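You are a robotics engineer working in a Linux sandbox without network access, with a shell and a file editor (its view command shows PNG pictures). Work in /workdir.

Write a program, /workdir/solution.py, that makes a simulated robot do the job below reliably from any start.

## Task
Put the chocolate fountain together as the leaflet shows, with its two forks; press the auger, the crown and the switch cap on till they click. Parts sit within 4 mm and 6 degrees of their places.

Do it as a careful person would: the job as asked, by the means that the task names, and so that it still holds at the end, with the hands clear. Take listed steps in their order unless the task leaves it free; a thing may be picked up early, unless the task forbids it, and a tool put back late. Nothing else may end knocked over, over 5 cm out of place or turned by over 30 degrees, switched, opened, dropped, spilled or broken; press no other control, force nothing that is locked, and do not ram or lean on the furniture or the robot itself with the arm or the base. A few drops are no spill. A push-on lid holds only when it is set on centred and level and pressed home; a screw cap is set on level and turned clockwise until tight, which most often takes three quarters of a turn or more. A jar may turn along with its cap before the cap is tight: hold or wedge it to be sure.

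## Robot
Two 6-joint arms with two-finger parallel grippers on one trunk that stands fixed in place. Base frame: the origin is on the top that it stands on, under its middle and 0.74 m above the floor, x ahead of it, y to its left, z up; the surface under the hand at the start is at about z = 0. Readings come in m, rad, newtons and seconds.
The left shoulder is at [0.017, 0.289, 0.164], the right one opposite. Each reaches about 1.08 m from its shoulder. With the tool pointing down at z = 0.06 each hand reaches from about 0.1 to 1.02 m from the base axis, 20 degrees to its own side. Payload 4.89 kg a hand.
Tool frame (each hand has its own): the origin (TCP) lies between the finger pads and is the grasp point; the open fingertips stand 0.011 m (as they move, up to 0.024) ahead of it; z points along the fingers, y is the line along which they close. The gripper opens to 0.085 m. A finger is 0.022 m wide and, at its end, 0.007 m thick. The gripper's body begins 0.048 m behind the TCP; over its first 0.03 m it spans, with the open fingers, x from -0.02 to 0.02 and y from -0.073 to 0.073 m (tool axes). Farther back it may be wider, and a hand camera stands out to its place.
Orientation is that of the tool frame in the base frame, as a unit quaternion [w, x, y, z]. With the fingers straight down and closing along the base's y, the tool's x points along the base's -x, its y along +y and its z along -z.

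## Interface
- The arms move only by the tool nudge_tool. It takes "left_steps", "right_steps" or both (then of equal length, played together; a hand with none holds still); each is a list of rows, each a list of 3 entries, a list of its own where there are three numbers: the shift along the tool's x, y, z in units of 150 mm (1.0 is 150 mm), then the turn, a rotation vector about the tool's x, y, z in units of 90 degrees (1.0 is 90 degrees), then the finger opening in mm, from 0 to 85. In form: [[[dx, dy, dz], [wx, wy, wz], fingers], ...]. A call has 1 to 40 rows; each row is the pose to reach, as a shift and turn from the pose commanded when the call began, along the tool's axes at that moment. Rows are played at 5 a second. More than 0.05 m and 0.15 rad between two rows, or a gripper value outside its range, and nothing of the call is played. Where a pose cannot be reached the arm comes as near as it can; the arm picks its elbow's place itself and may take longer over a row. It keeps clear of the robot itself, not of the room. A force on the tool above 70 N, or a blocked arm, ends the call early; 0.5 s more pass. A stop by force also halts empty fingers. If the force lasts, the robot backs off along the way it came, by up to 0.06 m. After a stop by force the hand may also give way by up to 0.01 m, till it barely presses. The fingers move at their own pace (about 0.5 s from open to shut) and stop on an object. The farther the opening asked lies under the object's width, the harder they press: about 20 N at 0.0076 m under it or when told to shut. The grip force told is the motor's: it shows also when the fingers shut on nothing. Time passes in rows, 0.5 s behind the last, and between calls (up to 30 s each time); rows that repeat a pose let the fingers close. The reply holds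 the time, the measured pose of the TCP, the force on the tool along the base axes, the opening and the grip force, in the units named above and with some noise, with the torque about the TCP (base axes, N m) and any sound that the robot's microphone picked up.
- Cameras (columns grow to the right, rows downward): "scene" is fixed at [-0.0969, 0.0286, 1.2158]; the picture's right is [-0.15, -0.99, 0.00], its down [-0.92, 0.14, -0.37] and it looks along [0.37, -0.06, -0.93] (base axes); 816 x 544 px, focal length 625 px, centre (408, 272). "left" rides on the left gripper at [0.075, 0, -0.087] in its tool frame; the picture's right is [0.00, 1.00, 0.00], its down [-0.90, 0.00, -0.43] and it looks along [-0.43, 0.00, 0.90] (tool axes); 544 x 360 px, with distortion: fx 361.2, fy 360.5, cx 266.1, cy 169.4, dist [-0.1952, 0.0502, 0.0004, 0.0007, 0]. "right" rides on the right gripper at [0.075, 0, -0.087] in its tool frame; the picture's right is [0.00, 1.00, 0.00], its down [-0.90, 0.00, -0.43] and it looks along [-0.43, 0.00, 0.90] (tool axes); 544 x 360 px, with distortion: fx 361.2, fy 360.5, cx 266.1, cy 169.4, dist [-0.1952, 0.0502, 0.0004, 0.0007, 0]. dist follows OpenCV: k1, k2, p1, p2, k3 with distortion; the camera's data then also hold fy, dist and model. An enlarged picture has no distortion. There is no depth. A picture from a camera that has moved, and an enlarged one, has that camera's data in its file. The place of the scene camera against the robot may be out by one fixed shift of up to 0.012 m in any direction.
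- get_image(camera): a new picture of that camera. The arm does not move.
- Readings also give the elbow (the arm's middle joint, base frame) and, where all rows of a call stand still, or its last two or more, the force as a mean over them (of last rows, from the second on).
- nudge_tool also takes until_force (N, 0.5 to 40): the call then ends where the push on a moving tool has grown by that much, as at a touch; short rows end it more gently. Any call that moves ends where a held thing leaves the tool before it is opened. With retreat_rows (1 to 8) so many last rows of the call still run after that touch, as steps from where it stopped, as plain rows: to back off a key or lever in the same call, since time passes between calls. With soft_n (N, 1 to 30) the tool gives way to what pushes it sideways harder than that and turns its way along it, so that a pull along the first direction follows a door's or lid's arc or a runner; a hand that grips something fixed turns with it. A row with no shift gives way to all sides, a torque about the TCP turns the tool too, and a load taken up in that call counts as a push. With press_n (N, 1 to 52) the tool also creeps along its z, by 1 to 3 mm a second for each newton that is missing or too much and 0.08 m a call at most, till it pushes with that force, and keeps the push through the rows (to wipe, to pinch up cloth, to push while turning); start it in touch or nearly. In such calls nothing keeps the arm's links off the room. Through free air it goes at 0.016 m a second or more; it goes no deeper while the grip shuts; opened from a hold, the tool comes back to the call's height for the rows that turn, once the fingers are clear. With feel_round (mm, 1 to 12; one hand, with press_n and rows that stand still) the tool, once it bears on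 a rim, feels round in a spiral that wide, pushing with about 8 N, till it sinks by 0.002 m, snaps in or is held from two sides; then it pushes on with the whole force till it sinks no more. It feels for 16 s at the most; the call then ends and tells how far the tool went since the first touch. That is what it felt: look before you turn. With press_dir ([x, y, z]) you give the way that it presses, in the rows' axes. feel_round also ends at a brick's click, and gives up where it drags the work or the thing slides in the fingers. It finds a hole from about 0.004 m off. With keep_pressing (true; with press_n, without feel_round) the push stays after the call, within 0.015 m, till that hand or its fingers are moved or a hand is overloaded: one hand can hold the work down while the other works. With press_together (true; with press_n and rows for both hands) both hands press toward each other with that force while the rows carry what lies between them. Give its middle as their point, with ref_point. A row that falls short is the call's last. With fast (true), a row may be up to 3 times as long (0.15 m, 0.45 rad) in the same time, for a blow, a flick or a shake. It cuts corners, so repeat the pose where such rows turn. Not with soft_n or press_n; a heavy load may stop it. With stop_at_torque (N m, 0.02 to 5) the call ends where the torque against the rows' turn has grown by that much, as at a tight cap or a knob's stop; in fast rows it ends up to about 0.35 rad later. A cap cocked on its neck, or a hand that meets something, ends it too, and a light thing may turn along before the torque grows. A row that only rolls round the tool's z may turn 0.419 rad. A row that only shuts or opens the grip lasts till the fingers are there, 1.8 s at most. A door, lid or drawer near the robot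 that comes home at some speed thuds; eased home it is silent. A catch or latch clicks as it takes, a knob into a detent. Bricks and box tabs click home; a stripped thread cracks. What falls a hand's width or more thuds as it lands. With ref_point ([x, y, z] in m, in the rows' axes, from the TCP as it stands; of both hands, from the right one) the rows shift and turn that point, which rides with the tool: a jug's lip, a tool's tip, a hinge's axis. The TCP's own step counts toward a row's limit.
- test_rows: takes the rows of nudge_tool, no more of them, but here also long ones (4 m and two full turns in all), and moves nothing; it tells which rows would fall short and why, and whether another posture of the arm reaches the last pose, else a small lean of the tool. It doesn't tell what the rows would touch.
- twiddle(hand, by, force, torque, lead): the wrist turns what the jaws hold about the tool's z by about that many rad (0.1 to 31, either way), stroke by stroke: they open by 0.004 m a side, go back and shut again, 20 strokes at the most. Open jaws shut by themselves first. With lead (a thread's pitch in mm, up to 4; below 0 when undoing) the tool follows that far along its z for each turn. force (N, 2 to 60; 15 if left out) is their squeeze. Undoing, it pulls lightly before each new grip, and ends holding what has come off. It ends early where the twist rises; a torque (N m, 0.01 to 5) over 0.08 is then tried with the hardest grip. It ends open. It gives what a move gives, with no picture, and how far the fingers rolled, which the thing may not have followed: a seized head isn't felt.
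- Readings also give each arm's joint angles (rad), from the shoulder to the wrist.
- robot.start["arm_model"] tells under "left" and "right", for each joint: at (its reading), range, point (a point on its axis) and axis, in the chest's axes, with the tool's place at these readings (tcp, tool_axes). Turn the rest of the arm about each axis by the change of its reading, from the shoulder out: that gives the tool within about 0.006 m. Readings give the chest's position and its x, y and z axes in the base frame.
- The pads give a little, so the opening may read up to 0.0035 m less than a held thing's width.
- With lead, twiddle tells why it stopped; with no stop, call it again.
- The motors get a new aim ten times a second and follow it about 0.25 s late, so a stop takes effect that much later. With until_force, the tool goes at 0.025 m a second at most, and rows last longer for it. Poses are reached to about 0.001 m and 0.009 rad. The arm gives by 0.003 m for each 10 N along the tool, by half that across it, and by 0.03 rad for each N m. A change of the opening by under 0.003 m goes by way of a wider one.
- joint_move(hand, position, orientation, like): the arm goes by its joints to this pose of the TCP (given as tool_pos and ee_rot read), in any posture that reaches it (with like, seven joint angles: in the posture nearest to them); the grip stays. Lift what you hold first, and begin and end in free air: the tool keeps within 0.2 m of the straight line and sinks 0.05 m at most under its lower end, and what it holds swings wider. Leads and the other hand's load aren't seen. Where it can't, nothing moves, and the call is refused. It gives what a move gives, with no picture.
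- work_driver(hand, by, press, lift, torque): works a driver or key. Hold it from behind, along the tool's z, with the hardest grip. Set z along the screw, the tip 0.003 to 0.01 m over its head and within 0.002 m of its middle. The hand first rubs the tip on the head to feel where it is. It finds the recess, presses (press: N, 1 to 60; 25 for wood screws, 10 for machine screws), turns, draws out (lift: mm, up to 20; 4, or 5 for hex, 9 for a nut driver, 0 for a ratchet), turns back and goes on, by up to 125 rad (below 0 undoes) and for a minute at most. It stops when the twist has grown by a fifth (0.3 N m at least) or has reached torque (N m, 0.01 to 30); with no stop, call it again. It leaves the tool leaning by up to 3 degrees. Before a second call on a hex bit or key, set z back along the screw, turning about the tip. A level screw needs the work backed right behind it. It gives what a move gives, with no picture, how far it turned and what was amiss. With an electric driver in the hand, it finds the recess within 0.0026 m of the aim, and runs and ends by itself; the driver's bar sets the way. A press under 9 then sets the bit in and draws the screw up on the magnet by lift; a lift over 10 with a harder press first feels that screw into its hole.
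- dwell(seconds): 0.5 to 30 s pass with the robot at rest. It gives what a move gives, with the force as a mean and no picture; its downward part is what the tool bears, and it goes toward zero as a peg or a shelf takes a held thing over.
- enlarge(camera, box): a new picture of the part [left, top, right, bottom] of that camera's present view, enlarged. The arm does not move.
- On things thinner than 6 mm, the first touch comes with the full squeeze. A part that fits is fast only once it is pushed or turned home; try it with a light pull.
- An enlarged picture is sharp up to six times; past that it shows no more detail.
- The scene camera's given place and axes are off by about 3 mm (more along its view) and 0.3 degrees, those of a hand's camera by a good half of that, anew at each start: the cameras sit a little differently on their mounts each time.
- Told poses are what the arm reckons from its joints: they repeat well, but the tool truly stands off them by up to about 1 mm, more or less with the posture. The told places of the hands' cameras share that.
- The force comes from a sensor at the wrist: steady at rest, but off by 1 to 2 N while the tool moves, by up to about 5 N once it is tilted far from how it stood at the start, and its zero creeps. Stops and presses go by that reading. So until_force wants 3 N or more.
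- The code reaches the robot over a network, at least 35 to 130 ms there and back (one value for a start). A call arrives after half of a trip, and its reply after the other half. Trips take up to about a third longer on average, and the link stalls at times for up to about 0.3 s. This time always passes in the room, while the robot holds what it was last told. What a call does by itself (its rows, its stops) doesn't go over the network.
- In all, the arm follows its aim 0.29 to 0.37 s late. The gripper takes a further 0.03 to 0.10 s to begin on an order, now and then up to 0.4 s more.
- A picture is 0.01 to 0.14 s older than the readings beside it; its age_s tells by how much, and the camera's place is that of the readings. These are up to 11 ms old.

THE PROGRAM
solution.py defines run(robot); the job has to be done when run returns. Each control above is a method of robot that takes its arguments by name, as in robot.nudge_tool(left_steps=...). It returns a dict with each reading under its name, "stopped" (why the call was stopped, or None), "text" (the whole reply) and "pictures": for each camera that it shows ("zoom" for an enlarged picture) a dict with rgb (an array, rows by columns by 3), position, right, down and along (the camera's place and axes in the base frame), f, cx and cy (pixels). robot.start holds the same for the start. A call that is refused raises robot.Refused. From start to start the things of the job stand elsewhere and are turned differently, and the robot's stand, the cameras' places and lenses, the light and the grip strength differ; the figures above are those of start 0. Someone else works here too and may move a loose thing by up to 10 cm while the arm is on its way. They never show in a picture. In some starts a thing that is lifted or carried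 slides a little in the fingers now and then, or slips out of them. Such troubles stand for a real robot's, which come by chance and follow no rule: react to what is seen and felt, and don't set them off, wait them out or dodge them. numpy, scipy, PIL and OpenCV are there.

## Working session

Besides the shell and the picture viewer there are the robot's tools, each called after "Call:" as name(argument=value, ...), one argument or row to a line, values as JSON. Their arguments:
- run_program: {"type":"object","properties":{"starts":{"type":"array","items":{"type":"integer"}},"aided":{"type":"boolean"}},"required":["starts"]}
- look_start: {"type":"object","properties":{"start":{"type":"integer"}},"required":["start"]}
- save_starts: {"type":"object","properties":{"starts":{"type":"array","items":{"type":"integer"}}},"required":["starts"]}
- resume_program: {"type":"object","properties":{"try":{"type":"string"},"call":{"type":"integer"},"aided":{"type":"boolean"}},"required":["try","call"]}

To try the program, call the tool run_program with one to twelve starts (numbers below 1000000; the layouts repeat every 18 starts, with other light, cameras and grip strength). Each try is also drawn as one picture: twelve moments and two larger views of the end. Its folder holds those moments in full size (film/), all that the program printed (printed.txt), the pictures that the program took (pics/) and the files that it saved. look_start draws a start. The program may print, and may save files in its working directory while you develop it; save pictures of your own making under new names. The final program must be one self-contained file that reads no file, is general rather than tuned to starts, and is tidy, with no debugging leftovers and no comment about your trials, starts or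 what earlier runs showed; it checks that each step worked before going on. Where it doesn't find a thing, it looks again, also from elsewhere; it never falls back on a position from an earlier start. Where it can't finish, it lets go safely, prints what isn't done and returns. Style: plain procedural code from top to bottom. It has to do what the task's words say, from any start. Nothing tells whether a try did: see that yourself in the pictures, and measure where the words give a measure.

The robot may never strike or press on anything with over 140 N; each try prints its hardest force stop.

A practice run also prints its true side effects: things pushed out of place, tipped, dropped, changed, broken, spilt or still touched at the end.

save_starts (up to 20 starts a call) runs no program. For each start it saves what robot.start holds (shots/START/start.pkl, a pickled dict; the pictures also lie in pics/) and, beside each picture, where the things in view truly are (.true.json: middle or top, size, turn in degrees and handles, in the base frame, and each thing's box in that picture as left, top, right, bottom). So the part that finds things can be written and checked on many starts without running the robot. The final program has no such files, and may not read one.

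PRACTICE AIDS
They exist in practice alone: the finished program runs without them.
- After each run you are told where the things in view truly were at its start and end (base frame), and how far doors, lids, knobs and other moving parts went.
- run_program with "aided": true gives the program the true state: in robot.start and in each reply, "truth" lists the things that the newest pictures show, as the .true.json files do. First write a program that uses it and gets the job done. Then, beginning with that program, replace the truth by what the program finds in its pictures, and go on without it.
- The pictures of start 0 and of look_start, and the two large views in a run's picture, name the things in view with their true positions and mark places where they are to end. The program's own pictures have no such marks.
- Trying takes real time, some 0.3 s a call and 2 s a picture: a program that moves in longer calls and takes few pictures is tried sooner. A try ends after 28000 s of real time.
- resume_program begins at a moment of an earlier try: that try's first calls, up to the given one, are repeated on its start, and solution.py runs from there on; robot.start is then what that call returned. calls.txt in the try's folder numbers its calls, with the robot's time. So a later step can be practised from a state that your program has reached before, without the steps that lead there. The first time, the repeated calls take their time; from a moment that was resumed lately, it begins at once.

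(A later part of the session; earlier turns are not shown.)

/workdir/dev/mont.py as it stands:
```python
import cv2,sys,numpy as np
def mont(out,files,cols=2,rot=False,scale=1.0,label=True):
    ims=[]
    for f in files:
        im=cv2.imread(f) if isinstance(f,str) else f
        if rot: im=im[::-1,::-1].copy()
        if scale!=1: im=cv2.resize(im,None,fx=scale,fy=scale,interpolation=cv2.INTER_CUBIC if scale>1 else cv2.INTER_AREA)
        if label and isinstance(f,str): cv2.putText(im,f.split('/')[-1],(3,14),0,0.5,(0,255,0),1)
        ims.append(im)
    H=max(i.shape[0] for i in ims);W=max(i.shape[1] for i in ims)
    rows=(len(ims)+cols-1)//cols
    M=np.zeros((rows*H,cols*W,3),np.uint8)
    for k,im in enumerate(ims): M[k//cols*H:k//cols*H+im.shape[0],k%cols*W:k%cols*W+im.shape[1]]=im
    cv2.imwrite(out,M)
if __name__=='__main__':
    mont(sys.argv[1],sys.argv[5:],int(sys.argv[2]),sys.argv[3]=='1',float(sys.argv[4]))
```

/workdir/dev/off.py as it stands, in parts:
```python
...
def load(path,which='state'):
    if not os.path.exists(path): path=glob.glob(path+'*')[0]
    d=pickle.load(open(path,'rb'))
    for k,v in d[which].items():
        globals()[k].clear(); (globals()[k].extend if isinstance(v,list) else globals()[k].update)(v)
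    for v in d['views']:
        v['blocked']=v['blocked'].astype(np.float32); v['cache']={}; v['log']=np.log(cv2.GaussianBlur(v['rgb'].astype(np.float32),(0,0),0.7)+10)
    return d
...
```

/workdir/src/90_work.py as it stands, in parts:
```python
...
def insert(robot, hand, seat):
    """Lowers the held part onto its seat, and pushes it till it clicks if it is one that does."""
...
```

View /workdir/tmp/m.png

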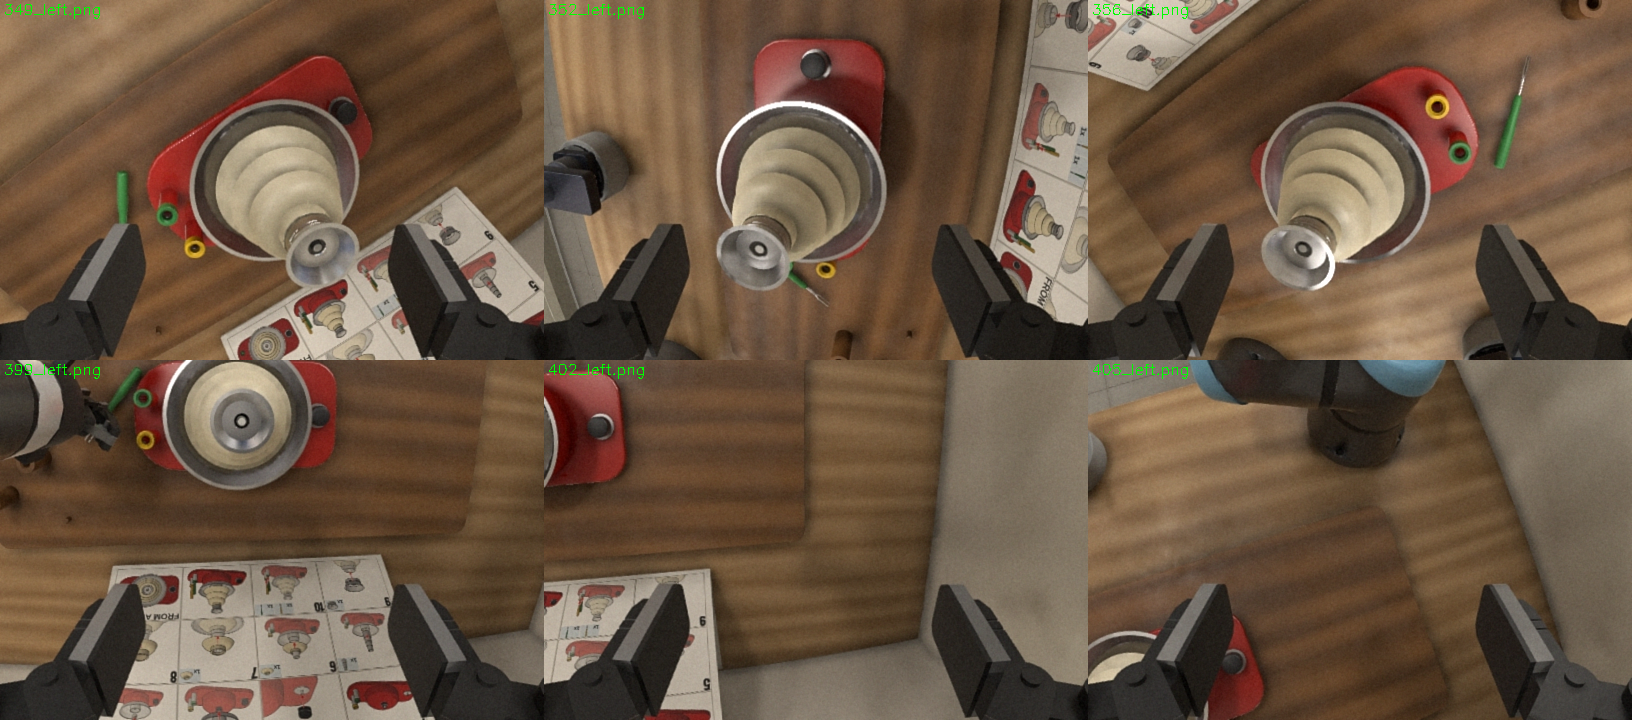

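```bash
cd /workdir && cat dev/off.py | head -60; cat > tmp/v.py <<'E'
import pickle,cv2,numpy as np,sys
sys.path.insert(0,'dev')
from mont import mont
ims=[]
for n in ('070','074','077','080','085'):
    d=pickle.load(open('runs/027_start160/d%s_take_.pkl'%n,'rb'))
    print(n,len(d['views']), d['views'][0].keys())
    for v in d['views'][:1]:
        im=v['rgb']
        if im.dtype!=np.uint8: im=(np.clip(im,0,1)*255).astype(np.uint8) if im.max()<=1.5 else im.astype(np.uint8)
        ims.append(cv2.resize(im[...,::-1],(544,int(544*im.shape[0]/im.shape[1]))))
    print(np.array(d['state']['NOW']['right_tool_pos']), d['state']['SHUNNED'][-1:] )
mont('tmp/m.png',ims,3)
E
python3 tmp/v.py
```

```text
import glob,json,pickle,time,sys,os
for f in sorted(glob.glob('/workdir/src/*.py')): exec(compile(open(f).read(),f,'exec'))
sys.path.insert(0,'/workdir/dev')
from mont import mont
np.set_printoptions(precision=4,suppress=True,linewidth=170)
ARM_FOOT.update(left=np.array([0.06,0.42,0.164]),right=np.array([0.06,-0.42,0.164]))
ASKED.update(left=0.085,right=0.085)
def reset():
    WORLD.clear(); HELD.clear(); WORLD.update(table=(NOWHERE,EYE),mast=(NOWHERE,EYE))
    for h in SIDE: MOUNT[h]=np.zeros(6); BIAS[h]=np.zeros(3)
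def set_arm(h,q):
    p,A=tool_poses(h,q); NOW[h+'_tool_pos']=p[0]; NOW[h+'_ee_rot']=np.roll(Rotation.from_matrix(A[0]).as_quat(),1); NOW[h+'_joint angles']=np.insert(q,2,0); NOW[h+'_opening']=0.085
def file_view(f,hand=None):
    hand=hand or ('left' if 'left' in f else 'right')
    c={k:(np.array(v) if isinstance(v,list) else v) for k,v in json.load(open(f[:-4]+'.json')).items()}
    c['rgb']=cv2.imread(f)[...,::-1].copy()
    A=np.array([c['right'],c['down'],c['along']]).T@CAMERA_AXES
    set_arm(hand,solve_joints(hand,(c['position']-A@CAMERA_AT,A))[0]); set_arm(OTHER[hand],np.array([0,-.55,1.75,1.2,1.57,0]))
    return view_from(hand,c)
def draw(view,things,mask=False):
    im=(255*(view['rgb'][...,::-1]/255.)**0.75).astype(np.uint8).copy()
    if mask: im[view['blocked']<1,0]=160
    for n,p in things:
        if n not in PIECES and n not in STRAIGHT or n=='mast': continue
        P=outline(n,p,camera(view)[0])[0]; u,v,d=project(view,P); k=in_sight(view,u,v,d)
        for a,b in zip(u[k],v[k]): cv2.circle(im,(int(a*16),int(b*16)),9,(0,255,0),-1,cv2.LINE_AA,4)
    return im
NAMES={'fountain basin':'basin','fountain tower':'tower','fountain crown':'crown','switch cap':'cap','fountain base':'base','walnut board':'board','fountain leaflet':'leaflet'}
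def truth(s):
    T={}
    for c in ['scene','left','right']:
        for t in json.load(open(f'/workdir/shots/{s%18}/pics/000_{c}.true.json'))['things']:
            T[NAMES.get(t['name'],t['name'])+(str(t['centre']) if 'fork' in t['name'] else '')]=t
    fk=sorted([k for k in T if 'fork' in k],key=lambda k:T[k]['centre'][0])
    if len(fk)==2: T['green fork'],T['yellow fork']=T.pop(fk[0]),T.pop(fk[1])
    return T
def load(path,which='state'):
    if not os.path.exists(path): path=glob.glob(path+'*')[0]
    d=pickle.load(open(path,'rb'))
    for k,v in d[which].items():
        globals()[k].clear(); (globals()[k].extend if isinstance(v,list) else globals()[k].update)(v)
    for v in d['views']:
        v['blocked']=v['blocked'].astype(np.float32); v['cache']={}; v['log']=np.log(cv2.GaussianBlur(v['rgb'].astype(np.float32),(0,0),0.7)+10)
    return d
def dump(run,n,which='state'): return load(glob.glob(f'/workdir/runs/{run}/d{n:03d}_*')[0],which)
def all_things(): return {**WORLD,**{n:compose(tool_now(h),g) for h,(n,g) in HELD.items()}}
def draw(view,things,mask=False,scale=1):
    im=(255*(view['rgb'][...,::-1]/255.)**0.7).astype(np.uint8).copy()
    if mask: im[view['blocked']<1,0]=160
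    if scale!=1: im=cv2.resize(im,None,fx=scale,fy=scale,interpolation=cv2.INTER_CUBIC)
    things=dict(things)
    for n,p in things.items():
        if n not in PIECES and n not in STRAIGHT or n=='mast': continue
        eye=camera(view)[0]; P=outline(n,p,eye)[0]; u,v,d=project(view,P); k=in_sight(view,u,v,d)
        if k.any() and 'dist' not in view: k[k]=unobstructed(P[k],eye,{a:b for a,b in things.items() if a!=n and a in PIECES})
        for a,b in zip(u[k],v[k]): cv2.circle(im,(int(((a+.5)*scale-.5)*16),int(((b+.5)*scale-.5)*16)),12,(0,255,0),-1,cv2.LINE_AA,4)
    return im
_W={}
def dump(run,n,which='state'):
    d=load(glob.glob(f'/workdir/runs/{run}/d{n:03d}_*')[0],which)
070 1 dict_keys(['position', 'right', 'down', 'along', 'f', 'cx', 'cy', 'age_s', 'rgb', 'hand', 'axes', 'blocked'])
[ 0.311  -0.1348  0.0755] [(array([ 0.31178401, -0.13562759,  0.04233748]), array([[-7.88275717e-01,  6.15322188e-01,  5.21494705e-17],
       [ 6.15322187e-01,  7.88275717e-01,  1.21087200e-16],
       [-8.84308585e-18,  1.82382282e-16, -1.00000000e+00]]))]
074 1 dict_keys(['position', 'right', 'down', 'along', 'f', 'cx', 'cy', 'age_s', 'rgb', 'hand', 'axes', 'blocked'])
[ 0.3197 -0.1253  0.079 ] [(array([ 0.31935549, -0.12666499,  0.04233748]), array([[ 7.47148535e-01, -6.64657105e-01,  3.70111024e-17],
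       [-6.64657104e-01, -7.47148535e-01,  1.92079346e-17],
       [-1.48861008e-17, -2.68412312e-17, -1.00000000e+00]]))]
077 1 dict_keys(['position', 'right', 'down', 'along', 'f', 'cx', 'cy', 'age_s', 'rgb', 'hand', 'axes', 'blocked'])
[ 0.2995 -0.1205  0.1046] [(array([ 0.29983496, -0.12167728,  0.0426624 ]), array([[ 7.67931907e-01, -6.26055509e-01, -1.35407115e-01],
       [-6.16544319e-01, -7.79778494e-01,  1.08713398e-01],
       [-1.73648178e-01, -1.07573831e-16, -9.84807753e-01]]))]
080 1 dict_keys(['position', 'right', 'down', 'along', 'f', 'cx', 'cy', 'age_s', 'rgb', 'hand', 'axes', 'blocked'])
[ 0.3222 -0.1227  0.0752] [(array([ 0.32219899, -0.12306229,  0.04233748]), array([[-7.38768987e-01,  6.73958741e-01,  2.66996747e-16],
       [ 6.73958740e-01,  7.38768987e-01, -1.63339123e-17],
       [-2.39429602e-16,  6.16968160e-17, -1.00000000e+00]]))]
085 2 dict_keys(['position', 'right', 'down', 'along', 'f', 'cx', 'cy', 'age_s', 'rgb', 'hand', 'axes', 'blocked'])
[ 0.1381 -0.2849  0.4938] [(array([ 0.32219899, -0.12306229,  0.04233748]), array([[-7.38768987e-01,  6.73958741e-01,  2.66996747e-16],
       [ 6.73958740e-01,  7.38768987e-01, -1.63339123e-17],
       [-2.39429602e-16,  6.16968160e-17, -1.00000000e+00]]))]
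```

View /workdir/tmp/m.png

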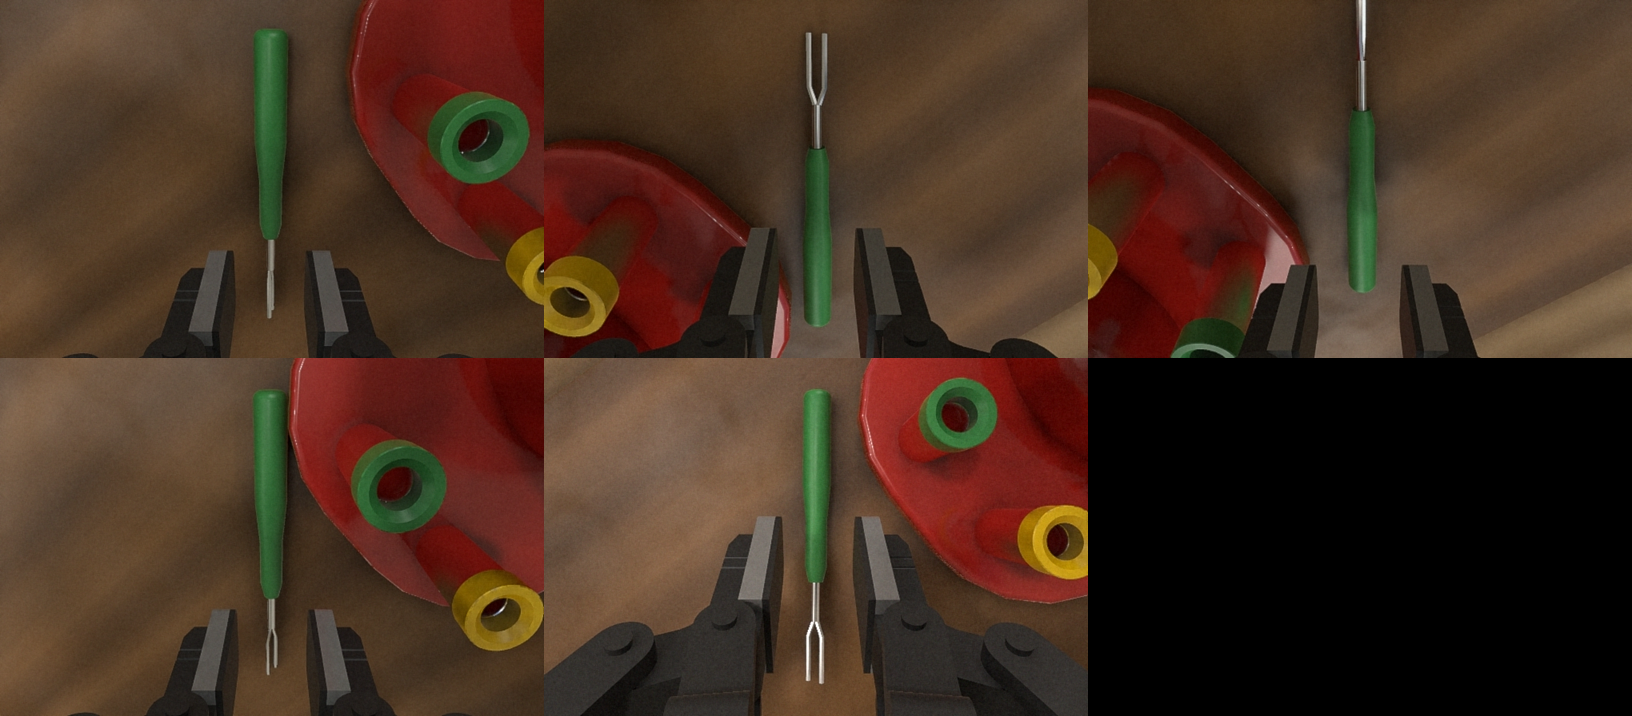

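```bash
cd /workdir && sed -n 1,140p src/30_motion.py | head -0; grep -n "def set_fingers" -A22 src/*.py | cut -d- -f3- | head -40; grep -n "def slide" -A22 src/*.py | cut -d- -f3-; grep -n "def tip_reach" -A8 src/*.py | cut -d- -f3-;  grep -n "def play" -A30 src/*.py | cut -d- -f3-
cat > solution.py <<'E'
import numpy as np
def show(tag, r):
    print(tag, (np.array(r['right_tool_pos'])*1000).round(2), 'F', r['right_force'], 'o', r['right_opening'], 'g', r['right_grasp_force'], r.get('stopped'))
    return r
def down(robot, r, z, o, **k):
    d = r['right_tool_pos'][2] - z
    n = max(1, int(abs(d)/0.004))
    return robot.nudge_tool(right_steps=[[[0,0,d*(i+1)/n/0.15],[0,0,0],o] for i in range(n)], **k)
def run(robot):
    r = show('start', robot.start)
    r = show('down', down(robot, r, 0.04234, 21, until_force=6))
    r = show('dwell', robot.dwell(seconds=0.5))
    r = show('touch', down(robot, r, 0.032, 21, until_force=4))
    r = show('dwell', robot.dwell(seconds=0.5))
    r = show('up', down(robot, r, 0.04234, 21))
    robot.get_image(camera='right')
    for o in (17, 13, 9, 5, 0):
        r = show('close %d' % o, robot.nudge_tool(right_steps=[[[0,0,0],[0,0,0],o]]*3))
        robot.get_image(camera='right')
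E
```

```text
src/30_motion.py:70:def set_fingers(robot, hand, opening):
    ASKED[hand] = float(np.clip(opening, 0, WIDE_OPEN))
    nudge(robot, hand, [[[0, 0, 0], [0, 0, 0], ASKED[hand] / MM]] * 3)


def joint_line(corners):
    """Joint angles along straight legs between corners, about a centimetre of the hand apart."""
    legs = [corners[0][None]]
    for start, end in zip(corners, corners[1:]):
        legs.append(np.linspace(start, end, 2 + int(np.abs(end - start) @ LEVERS / 0.01))[1:])
    return np.concatenate(legs)


def raised(hand, joints, rise):
    place, axes = tool_poses(hand, joints)
    return solve_joints(hand, (place + rise * UP, axes))[0]


def roomy(hand, postures, ends):
    """Which postures of a way keep their distance; close to its ends they may be as tight as those are."""
    postures = np.r_[ends, postures]
    gaps, places = free_gap(hand, postures), tool_poses(hand, postures)[0]
    wanted = gaps[:2] - 0.002 + 0.15 * np.linalg.norm(places[2:, None] - places[:2], axis=-1)
src/30_motion.py:55:def slide(robot, hand, goal, step=0.015, **options):
    path = line(tool_now(hand), goal, step)
    return play(robot, hand, joined(path, picked(path, [-1])), **options)


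def settle(robot, hand, goal):
    """Goes to a near pose and takes out what is left of the error."""
    for _ in range(3):
        stopped = slide(robot, hand, goal)
        place, axes = tool_now(hand)
        if stopped or (np.linalg.norm(place - goal[0]) < 0.3 * MM and np.abs(axes - goal[1]).max() < 0.003):
            break
    return stopped


def set_fingers(robot, hand, opening):
    ASKED[hand] = float(np.clip(opening, 0, WIDE_OPEN))
    nudge(robot, hand, [[[0, 0, 0], [0, 0, 0], ASKED[hand] / MM]] * 3)


def joint_line(corners):
    """Joint angles along straight legs between corners, about a centimetre of the hand apart."""
    legs = [corners[0][None]]
src/20_robot.py:75:def tip_reach(opening):
    """How far the fingertips stand ahead of the TCP."""
    return np.sqrt(0.0575 ** 2 - (opening / 2 - 0.0057) ** 2) - 0.0331


def finger_balls(opening):
    """The finger on the tool's +y side, as balls (x, y, z, radius) in mm."""
    face, tip = opening / 2 / MM, tip_reach(opening) / MM
    joint, pivot = np.array([face + 7.5, tip - 44.5]), np.array([13.2, -77.5])
src/30_motion.py:31:def play(robot, hand, poses, **options):
    for first in range(0, len(poses[0]), 40):
        stopped = nudge(robot, hand, rows_to(hand, picked(poses, slice(first, first + 40))), **options)
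        if stopped:
            return stopped
    return None


def line(start, end, step):
    """Poses from one to the other, without the first."""
    spin = Rotation.from_matrix(end[1] @ start[1].T).as_rotvec()
    count = int(np.ceil(max(np.linalg.norm(end[0] - start[0]), 0.3 * np.linalg.norm(spin), 1e-6) / step))
    shares = np.arange(1, count + 1)[:, None] / count
    return start[0] + shares * (end[0] - start[0]), turn(shares * spin) @ start[1]


def joined(*paths):
    return np.concatenate([path[0] for path in paths]), np.concatenate([path[1] for path in paths])


def picked(poses, index):
    return poses[0][index], poses[1][index]


def slide(robot, hand, goal, step=0.015, **options):
    path = line(tool_now(hand), goal, step)
    return play(robot, hand, joined(path, picked(path, [-1])), **options)


def settle(robot, hand, goal):
    """Goes to a near pose and takes out what is left of the error."""
```

Call:
resume_program(
  try="027_start160",
  call=348,
)

```text
start 160: the program ran to its end; ended at 686 s after 16 calls; force stops 0; side effects: cf fork green is still touched; picture: runs/028_start160/film.png
truly, at the start (base frame, m): fountain basin middle [0.309, 0.384, 0.032], turned -98.0 degrees; fountain tower middle [0.477, 0.408, 0.08], turned -115.0 degrees; middle tier middle [0.451, 0.21, 0.031], turned -90.0 degrees; small tier middle [0.467, -0.369, 0.016], turned 108.0 degrees; dipping fork middle [0.379, -0.23, 0.075], turned -90.0 degrees; dipping fork middle [0.429, -0.29, 0.075], turned -90.0 degrees; auger middle [0.468, -0.205, 0.078], turned -90.0 degrees; fountain crown middle [0.491, -0.275, 0.027], turned 77.0 degrees; switch cap middle [0.354, -0.179, 0.024], turned 10.0 degrees; fountain leaflet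 middle [0.645, 0.057, 0.133], turned -90.0 degrees; fountain base middle [0.333, 0.04, 0.056], turned -90.0 degrees; walnut board middle [0.353, 0.04, 0.033], turned -90.0 degrees
truly, at the end (base frame, m): fountain tower middle [0.332, 0.04, 0.142], turned -170.0 degrees; middle tier middle [0.333, 0.04, 0.153], turned -90.0 degrees; small tier middle [0.332, 0.04, 0.181], turned 108.0 degrees; dipping fork middle [0.307, -0.131, 0.021], turned -124.0 degrees; dipping fork middle [0.429, -0.29, 0.075], turned -90.0 degrees; auger middle [0.333, 0.04, 0.148], turned -90.0 degrees; fountain crown middle [0.332, 0.04, 0.211], turned 76.0 degrees; fountain base middle [0.333, 0.04, 0.056], turned -90.0 degrees; walnut board middle [0.353, 0.04, 0.033], turned -90.0 degrees; fountain leaflet middle [0.645, 0.057, 0.133], turned -90.0 degrees
start [ 312.1 -135.    94.3] F [0.0, -0.1, 0.4] o 0.0211 g 0.0 None
down [ 312.  -135.    42.6] F [0.1, 0.1, 0.1] o 0.0211 g 0.0 None
dwell [ 312.  -135.    42.6] F [0.3, 0.2, 0.1] o 0.0211 g 0.1 None
touch [ 312.2 -135.    39.5] F [0.1, 0.3, 1.6] o 0.0211 g 0.2 stopped in row 2 (right hand): the force on the tool changed by as much as was asked; the commanded pose now lies on the row's line, as far along as the tool got
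dwell [ 312.2 -135.    39.5] F [0.2, 0.2, 0.5] o 0.0211 g 0.5 None
up [ 312.3 -135.1   41.8] F [-0.2, 0.3, -0.1] o 0.0211 g 0.1 None
close 17 [ 312.2 -135.1   42. ] F [0.1, 0.7, -0.3] o 0.0173 g 0.1 None
close 13 [ 312.2 -135.1   41.9] F [0.0, 0.4, 0.0] o 0.0133 g 0.2 None
close 9 [ 312.2 -135.1   41.9] F [0.1, 0.5, 0.2] o 0.0088 g 1.1 None
close 5 [ 312.2 -135.1   41.9] F [0.2, 0.4, 0.2] o 0.0088 g 23.0 None
close 0 [ 312.2 -135.1   41.9] F [-0.1, 0.4, -0.3] o 0.0088 g 22.3 None
```

```bash
cd /workdir && cat > solution.py <<'E'
import numpy as np
def show(tag, r):
    print(tag, (np.array(r['right_tool_pos'])*1000).round(2), 'F', r['right_force'], 'o', r['right_opening'], 'g', r['right_grasp_force'], r.get('stopped'))
    return r
def down(robot, r, z, o, **k):
    d = r['right_tool_pos'][2] - z
    n = max(1, int(abs(d)/0.004))
    return robot.nudge_tool(right_steps=[[[0,0,d*(min(i+1,n))/n/0.15],[0,0,0],o] for i in range(n+2)], **k)
def run(robot):
    r = show('start', robot.start)
    for z in (0.0405, 0.0412, 0.0419, 0.0426, 0.0433):
        r = down(robot, r, z, 21)
        r = show('down', down(robot, r, z, 21))
        r = show('close', robot.nudge_tool(right_steps=[[[0,0,0],[0,0,0],0]]*3))
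        if r['right_opening'] < 0.004: break
        r = show('lift', down(robot, r, z+0.012, 0))
        r = show('back', down(robot, r, z, 0))
        r = robot.nudge_tool(right_steps=[[[0,0,0],[0,0,0],13]]*3)
        r = robot.dwell(seconds=2)
        r = robot.nudge_tool(right_steps=[[[0,0,0],[0,0,0],21]]*3)
E
```

```text
(no output)
```

Call:
resume_program(
  try="027_start160",
  call=348,
)

```text
start 160: the program ran to its end; ended at 739 s after 40 calls; force stops 0; side effects: none; picture: runs/029_start160/film.png
truly, at the start (base frame, m): fountain basin middle [0.309, 0.384, 0.032], turned -98.0 degrees; fountain tower middle [0.477, 0.408, 0.08], turned -115.0 degrees; middle tier middle [0.451, 0.21, 0.031], turned -90.0 degrees; small tier middle [0.467, -0.369, 0.016], turned 108.0 degrees; dipping fork middle [0.379, -0.23, 0.075], turned -90.0 degrees; dipping fork middle [0.429, -0.29, 0.075], turned -90.0 degrees; auger middle [0.468, -0.205, 0.078], turned -90.0 degrees; fountain crown middle [0.491, -0.275, 0.027], turned 77.0 degrees; switch cap middle [0.354, -0.179, 0.024], turned 10.0 degrees; fountain leaflet middle [0.645, 0.057, 0.133], turned -90.0 degrees; fountain base middle [0.333, 0.04, 0.056], turned -90.0 degrees; walnut board middle [0.353, 0.04, 0.033], turned -90.0 degrees
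truly, at the end (base frame, m): fountain basin middle [0.332, 0.04, 0.09], turned -98.0 degrees; fountain tower middle [0.332, 0.04, 0.142], turned -170.0 degrees; large tier middle [0.332, 0.04, 0.123], turned 145.0 degrees; middle tier middle [0.332, 0.04, 0.153], turned -90.0 degrees; small tier middle [0.332, 0.04, 0.181], turned 108.0 degrees; dipping fork middle [0.306, -0.131, 0.021], turned -128.0 degrees; dipping fork middle [0.429, -0.29, 0.075], turned -90.0 degrees; auger middle [0.333, 0.04, 0.148], turned -90.0 degrees; fountain crown middle [0.332, 0.04, 0.211], turned 76.0 degrees; switch cap middle [0.333, 0.146, 0.04], turned 6.0 degrees; fountain base middle [0.333, 0.04, 0.056], turned -90.0 degrees; walnut board middle [0.353, 0.04, 0.033], turned -90.0 degrees; fountain leaflet middle [0.645, 0.057, 0.133], turned -90.0 degrees
start [ 312.1 -135.    94.3] F [0.0, -0.1, 0.4] o 0.0211 g 0.0 None
down [ 312.2 -134.8   40.8] F [0.3, 0.1, 0.0] o 0.0211 g 0.1 None
close [ 312.2 -134.7   40.8] F [0.1, 0.4, 0.2] o 0.0088 g 36.7 None
lift [ 312.1 -134.9   51.9] F [0.2, 0.3, -0.4] o 0.0088 g 35.9 None
back [ 312.2 -134.9   40.8] F [0.0, 0.1, 0.8] o 0.0088 g 36.7 None
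down [ 312.4 -134.8   41.7] F [0.4, 0.2, -0.1] o 0.0207 g 0.1 None
close [ 312.4 -134.8   41.7] F [-0.2, 0.3, -0.1] o 0.0088 g 35.8 None
lift [ 312.7 -134.7   53. ] F [0.3, 0.5, -0.9] o 0.0088 g 35.8 None
back [ 311.5 -134.6   41.5] F [0.4, 0.5, 1.1] o 0.0088 g 35.6 None
down [ 311.4 -134.7   42.5] F [0.3, 0.1, 0.2] o 0.0207 g 0.2 None
close [ 311.4 -134.7   42.5] F [0.2, 0.2, 0.0] o 0.0088 g 36.1 None
lift [ 311.8 -134.2   53.7] F [0.5, 0.5, -0.4] o 0.0088 g 36.4 None
back [ 311.9 -134.4   42.4] F [-0.2, 0.1, 0.8] o 0.0088 g 36.4 None
down [ 312.1 -134.6   42.8] F [-0.1, 0.4, -0.3] o 0.0207 g 0.0 None
close [ 312.1 -134.6   42.8] F [0.1, 0.0, 0.3] o 0.0088 g 36.0 None
lift [ 311.8 -134.4   54.6] F [0.0, 0.2, -0.6] o 0.0088 g 35.7 None
back [ 311.8 -134.5   43. ] F [0.3, 0.1, 0.0] o 0.0088 g 36.2 None
down [ 312.  -134.7   43.5] F [-0.2, 0.3, -0.1] o 0.0207 g 0.0 None
close [ 311.9 -134.7   43.5] F [-0.2, 0.5, 0.7] o 0.0088 g 35.7 None
lift [ 312.  -134.5   55.2] F [0.2, 0.5, -0.6] o 0.0088 g 35.2 None
back [ 311.8 -134.6   43.5] F [-0.1, 0.4, 0.6] o 0.0088 g 36.1 None
```

```bash
cd /workdir && cat > solution.py <<'E'
import numpy as np
def show(tag, r):
    print(tag, (np.array(r['right_tool_pos'])*1000).round(2), 'F', r['right_force'], 'o', r['right_opening'], 'g', r['right_grasp_force'], r.get('stopped'), r['text'][-300:])
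    return r
def run(robot):
    r = show('start', robot.start)
    robot.get_image(camera='right')
    r = show('close', robot.nudge_tool(right_steps=[[[0,0,0],[0,0,0],0]]*3))
    robot.get_image(camera='right')
E
grep -n "def nudge" -A18 src/30_motion.py; ls runs/029_start160; head -3 runs/029_start160/calls.txt; sed -n 343,353p runs/027_start160/calls.txt
```

```text
21:def nudge(robot, hand, rows, **options):
22-    """Plays rows; tells why they were stopped, if they were."""
23-    try:
24-        NOW.update(robot.nudge_tool(**{hand + "_steps": rows}, **options))
25-    except robot.Refused:
26-        return "refused"
27-    HEARD.extend(told for told in NOW["text"].splitlines() if told.startswith("heard"))
28-    return NOW["stopped"]
29-
30-
31-def play(robot, hand, poses, **options):
32-    for first in range(0, len(poses[0]), 40):
33-        stopped = nudge(robot, hand, rows_to(hand, picked(poses, slice(first, first + 40))), **options)
34-        if stopped:
35-            return stopped
36-    return None
37-
38-
39-def line(start, end, step):
calls.txt
film
film.png
printed.txt
solution.py
1 1.3 s nudge_tool
2 1.4 s test_rows
3 3.6 s nudge_tool
343 636.7 s nudge_tool
344 636.8 s enlarge
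345 666.8 s test_rows
346 669.8 s nudge_tool
347 669.8 s enlarge
348 671.0 s nudge_tool
349 673.9 s nudge_tool
350 675.5 s nudge_tool
351 677.9 s nudge_tool
352 679.6 s nudge_tool
353 681.0 s nudge_tool
```

Call:
resume_program(
  try="027_start160",
  call=349,
)

```text
start 160: the program ran to its end; ended at 676 s after 3 calls; force stops 0; side effects: cf fork green is still touched; picture: runs/030_start160/film.png
truly, at the start (base frame, m): fountain basin middle [0.309, 0.384, 0.032], turned -98.0 degrees; fountain tower middle [0.477, 0.408, 0.08], turned -115.0 degrees; middle tier middle [0.451, 0.21, 0.031], turned -90.0 degrees; small tier middle [0.467, -0.369, 0.016], turned 108.0 degrees; dipping fork middle [0.379, -0.23, 0.075], turned -90.0 degrees; dipping fork middle [0.429, -0.29, 0.075], turned -90.0 degrees; auger middle [0.468, -0.205, 0.078], turned -90.0 degrees; fountain crown middle [0.491, -0.275, 0.027], turned 77.0 degrees; switch cap middle [0.354, -0.179, 0.024], turned 10.0 degrees; fountain leaflet middle [0.645, 0.057, 0.133], turned -90.0 degrees; fountain base middle [0.333, 0.04, 0.056], turned -90.0 degrees; walnut board middle [0.353, 0.04, 0.033], turned -90.0 degrees
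truly, at the end (base frame, m): fountain basin middle [0.332, 0.04, 0.09], turned -98.0 degrees; fountain tower middle [0.332, 0.04, 0.142], turned -170.0 degrees; large tier middle [0.332, 0.04, 0.123], turned 145.0 degrees; middle tier middle [0.332, 0.04, 0.153], turned -90.0 degrees; small tier middle [0.332, 0.04, 0.181], turned 108.0 degrees; dipping fork middle [0.308, -0.13, 0.02], turned 44.0 degrees; dipping fork middle [0.429, -0.29, 0.075], turned -90.0 degrees; auger middle [0.333, 0.04, 0.148], turned -90.0 degrees; fountain crown middle [0.332, 0.04, 0.211], turned 76.0 degrees; switch cap middle [0.333, 0.146, 0.04], turned 6.0 degrees; fountain base middle [0.333, 0.04, 0.056], turned -90.0 degrees; walnut board middle [0.353, 0.04, 0.033], turned -90.0 degrees; fountain leaflet middle [0.645, 0.057, 0.133], turned -90.0 degrees
start [ 311.6 -135.2   45.2] F [-0.2, 0.2, 0.3] o 0.0211 g 0.0 None 211
right_grasp_force: 0.0
right_joint angles: [0.487, 0.016, 0.0, 2.431, 2.442, 1.571, 1.147]
right_elbow: [0.0629, -0.411, 0.5889]
right joints allow a turn about the tool's z of: [1.745, -4.189]
chest position: [-0.0001, 0.0, 0.1641]
chest axes: [[1.0, 0.0, 0.0], [0.0, 1.0, 0.0], [0.0, 0.0, 1.0]]
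close [ 312.5 -134.2   48.6] F [0.1, -0.4, 9.1] o 0.0 g 26.3 None _grasp_force: 26.3
right_joint angles: [0.485, 0.007, 0.0, 2.428, 2.431, 1.567, 1.154]
right_elbow: [0.0599, -0.4119, 0.5889]
right joints allow a turn about the tool's z of: [1.745, -4.189]
chest position: [-0.0001, 0.0, 0.1641]
chest axes: [[1.0, 0.0, 0.0001], [0.0, 1.0, 0.0], [-0.0001, 0.0, 1.0]]
```

```bash
cd /workdir && sed -n 1,20p src/30_motion.py; sed -n 95,200p src/30_motion.py; grep -n "def tool_now" -A8 src/*.py; cat runs/027_start160/pics/341_zoom.json | head -c 600; python3 - <<'E'
import pickle,numpy as np
d=pickle.load(open('/workdir/runs/027_start160/d070_take_.pkl','rb'))
v=d['views'][0]; print(v['position'], v['axes'])
print(d['before']['WORLD']['green fork'], d['state']['WORLD']['green fork'], d['state']['BIAS'])
E
```

```text
# ---------------------------------------------------------------------------
# Moving
# ---------------------------------------------------------------------------

TRAVEL_GAP = 0.02
OVER_ALL = 0.155    # an empty hand keeps above the tallest loose part, which may not be where it was seen
LEVERS = np.array([0.6, 0.6, 0.45, 0.25, 0.25, 0.12])       # how far the hand goes for each joint's turn
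HEARD = []          # the sounds that moves have made


def rows_to(hand, poses):
    place, axes = tool_now(hand)
    shifts = (poses[0] - place) @ axes / 0.15
    turns = Rotation.from_matrix(axes.T @ poses[1]).as_rotvec() / (np.pi / 2)
    for k in range(1, len(turns)):
        if np.linalg.norm(turns[k] - turns[k - 1]) > 2:
            turns[k] -= 4 * unit(turns[k])
    return [[shift.tolist(), spin.tolist(), ASKED[hand] / MM] for shift, spin in zip(shifts, turns)]



def all_roomy(hand, way, ends):
    return roomy(hand, way[3::6], ends).all() and roomy(hand, way, ends).all()


def arched_ways(hand, ends):
    """Ways that go up, across and down, the low ones first."""
    yield joint_line(ends)
    heights = tool_poses(hand, ends)[0][:, 2]
    for level in np.arange(heights.min() + 0.03, 0.5, 0.035):
        tops = [raised(hand, end, max(level - z, 0)) for end, z in zip(ends, heights)]
        if np.isfinite(tops).all():
            yield joint_line([ends[0], *tops, ends[1]])


def winding_ways(hand, ends):
    """Ways round what stands between: trees of clear legs grow from both ends, toward random postures."""
    trees = [[[end]] for end in ends]
    for tree, end in zip(trees, ends):
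        tops = [raised(hand, end, rise) for rise in (0.04, 0.08, 0.14)]
        tree += [[end, top] for top in tops if np.isfinite(top).all() and all_roomy(hand, joint_line([end, top]), ends)]
    spreads = np.linspace(0.1, 1, 400)[:, None] * [0.5, 0.8, 0.8, 0.8, 0.8, 1]
    aims = ends[0] + RANDOM.uniform(size=(400, 1)) * (ends[1] - ends[0]) + RANDOM.normal(0, spreads)
    aims = np.clip(aims, JOINT_LOW, JOINT_HIGH)
    aims = aims[(tool_poses(hand, aims)[0][:, 2] > OVER_ALL + 0.025) & (free_gap(hand, aims) > TRAVEL_GAP + 0.01)]
    for aim in aims[:80]:
        reached = []
        for tree in trees:
            branch = min(tree, key=lambda corners: np.abs(corners[-1] - aim) @ LEVERS)
            leg = joint_line([branch[-1], aim])
            clear = np.argmin(np.r_[roomy(hand, leg, ends), False])
            reached.append(clear == len(leg))
            if reached[-1] or clear > 8:
                tree.append(branch + [aim if reached[-1] else leg[clear - 5]])
        if all(reached):
            yield joint_line(trees[0][-1] + trees[1][-1][-2::-1])


def find_way(hand, goal):
    """Clear ways to these joint angles; for an empty hand, the high ones come first."""
    ends, lower = np.array([joints_now(hand), goal]), []
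    for way in arched_ways(hand, ends):
        if all_roomy(hand, way, ends):
            places = tool_poses(hand, way)[0]
            slopes = places[[0, -1], 2] + np.linalg.norm((places[:, None] - places[[0, -1]])[..., :2], axis=-1)
            if hand in HELD or np.all(places[:, 2] > np.minimum(slopes.min(1), OVER_ALL + 0.025) - 0.01):
                yield way
            else:
                lower.append(way)
    yield from islice(winding_ways(hand, ends), 2)
    yield from lower


def paced(hand, way, step):
    """Rows along a way, gathering speed at its start and easing off at its end."""
    places, axes = tool_poses(hand, way)
    spins = Rotation.from_matrix(axes[1:] @ axes[:-1].transpose(0, 2, 1)).magnitude()
    length = np.r_[0, np.cumsum(np.maximum(np.linalg.norm(np.diff(places, axis=0), axis=1), 0.32 * spins) + 1e-6)]
    count = int(length[-1] / step) + 3
    speeds = np.minimum(1, 0.4 * np.minimum(np.arange(1, count + 1), np.arange(count, 0, -1)))
    marks = np.r_[np.cumsum(speeds) / speeds.sum(), 1] * length[-1]
    return tool_poses(hand, np.stack([np.interp(marks, length, angles) for angles in way.T], -1))


def reachable(robot, hand, poses):
    """Asks the robot whether it would follow these poses."""
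    some = np.unique(np.linspace(0, len(poses[0]) - 1, 40).round().astype(int))
    try:
        return "fall short" not in robot.test_rows(**{hand + "_steps": rows_to(hand, picked(poses, some))})["text"]
    except robot.Refused:
        return False


def parking_places(hand):
    """Folded postures, turned to various sides."""
    places = np.array([[SIDE[hand] * np.radians(yaw), shoulder, elbow, shoulder + elbow, np.pi / 2, 0]
                       for shoulder, elbow in ((-0.55, 1.75), (-0.8, 1.6), (-0.35, 1.0))
                       for yaw in -SIDE[hand] * np.array([0, 20, 45, 75, -20, -45])])
    return places[arm_gap(hand, places, HELD.get(hand)) > 0.03]


def gap_to_parked(hand, joints):
    """How far an arm that reaches toward the other one stays from it, when that is parked as well as can be."""
    gaps = np.ones(len(joints))
    near = np.linalg.norm(tool_poses(hand, joints)[0] - ARM_FOOT[OTHER[hand]], axis=1) < 0.42
    if near.any():
        gaps[near] = np.max([gap_between_arms(hand, joints[near], place) for place in parking_places(OTHER[hand])], 0)
    return gaps


def room_left(hand, postures, other_joints):
    """The gap between the arms along a way; its end counts most, as the rest of it can bend."""
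    gaps = gap_between_arms(hand, postures, other_joints, HELD.get(hand))
    return min(gaps[0], max(gaps.min(), 0.04 + gaps.min() / 10))


def make_way(robot, hand, goal):
    """Parks the other arm where it leaves room for the way to these joint angles, unless it does already."""
    other, postures = OTHER[hand], joint_line([goal, joints_now(hand)])[::4]
    staying = room_left(hand, postures, joints_now(other))
    if staying < 0.07:
        places = parking_places(other)
        rooms = np.array([room_left(hand, postures, place) for place in places])
        best = np.argmax(np.minimum(rooms, 0.15) - 0.0003 * np.arange(len(rooms)))
        if rooms[best] > staying + 0.005 and not follow(robot, other, places[best]):
            follow(robot, hand, parking_places(hand)[0])
src/20_robot.py:71:def tool_now(hand):
src/20_robot.py-72-    return NOW[hand + "_tool_pos"] + BIAS[hand], Rotation.from_quat(np.roll(NOW[hand + "_ee_rot"], -1)).as_matrix()
src/20_robot.py-73-
src/20_robot.py-74-
src/20_robot.py-75-def tip_reach(opening):
src/20_robot.py-76-    """How far the fingertips stand ahead of the TCP."""
src/20_robot.py-77-    return np.sqrt(0.0575 ** 2 - (opening / 2 - 0.0057) ** 2) - 0.0331
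src/20_robot.py-78-
src/20_robot.py-79-
{"position": [0.335, -0.1737, 0.2234], "right": [0.7622, 0.6469, -0.022], "down": [0.5964, -0.6888, 0.4122], "along": [0.2515, -0.3273, -0.9109], "f": 671.6, "cx": 270.3, "cy": 105.7, "age_s": 0.056}[ 0.2532 -0.0902  0.1823] [[ 0.6116  0.7912  0.003 ]
 [ 0.7146 -0.554   0.4271]
 [ 0.3396 -0.2591 -0.9042]]
(array([ 0.35356262, -0.16823967,  0.02095   ]), array([[ 3.78621394e-01,  4.85043538e-01, -7.88275717e-01],
       [ 4.85043538e-01,  6.21378606e-01,  6.15322187e-01],
       [ 7.88275717e-01, -6.15322187e-01,  2.22044605e-16]])) (array([ 0.3535043, -0.1682334,  0.02095  ]), array([[ 3.78621394e-01,  4.85043538e-01, -7.88275717e-01],
       [ 4.85043538e-01,  6.21378606e-01,  6.15322187e-01],
       [ 7.88275717e-01, -6.15322187e-01,  2.22044605e-16]])) {'left': array([ 0.        ,  0.        , -0.00042045]), 'right': array([-4.43770876e-05, -6.66498787e-04, -2.29787771e-03])}
```

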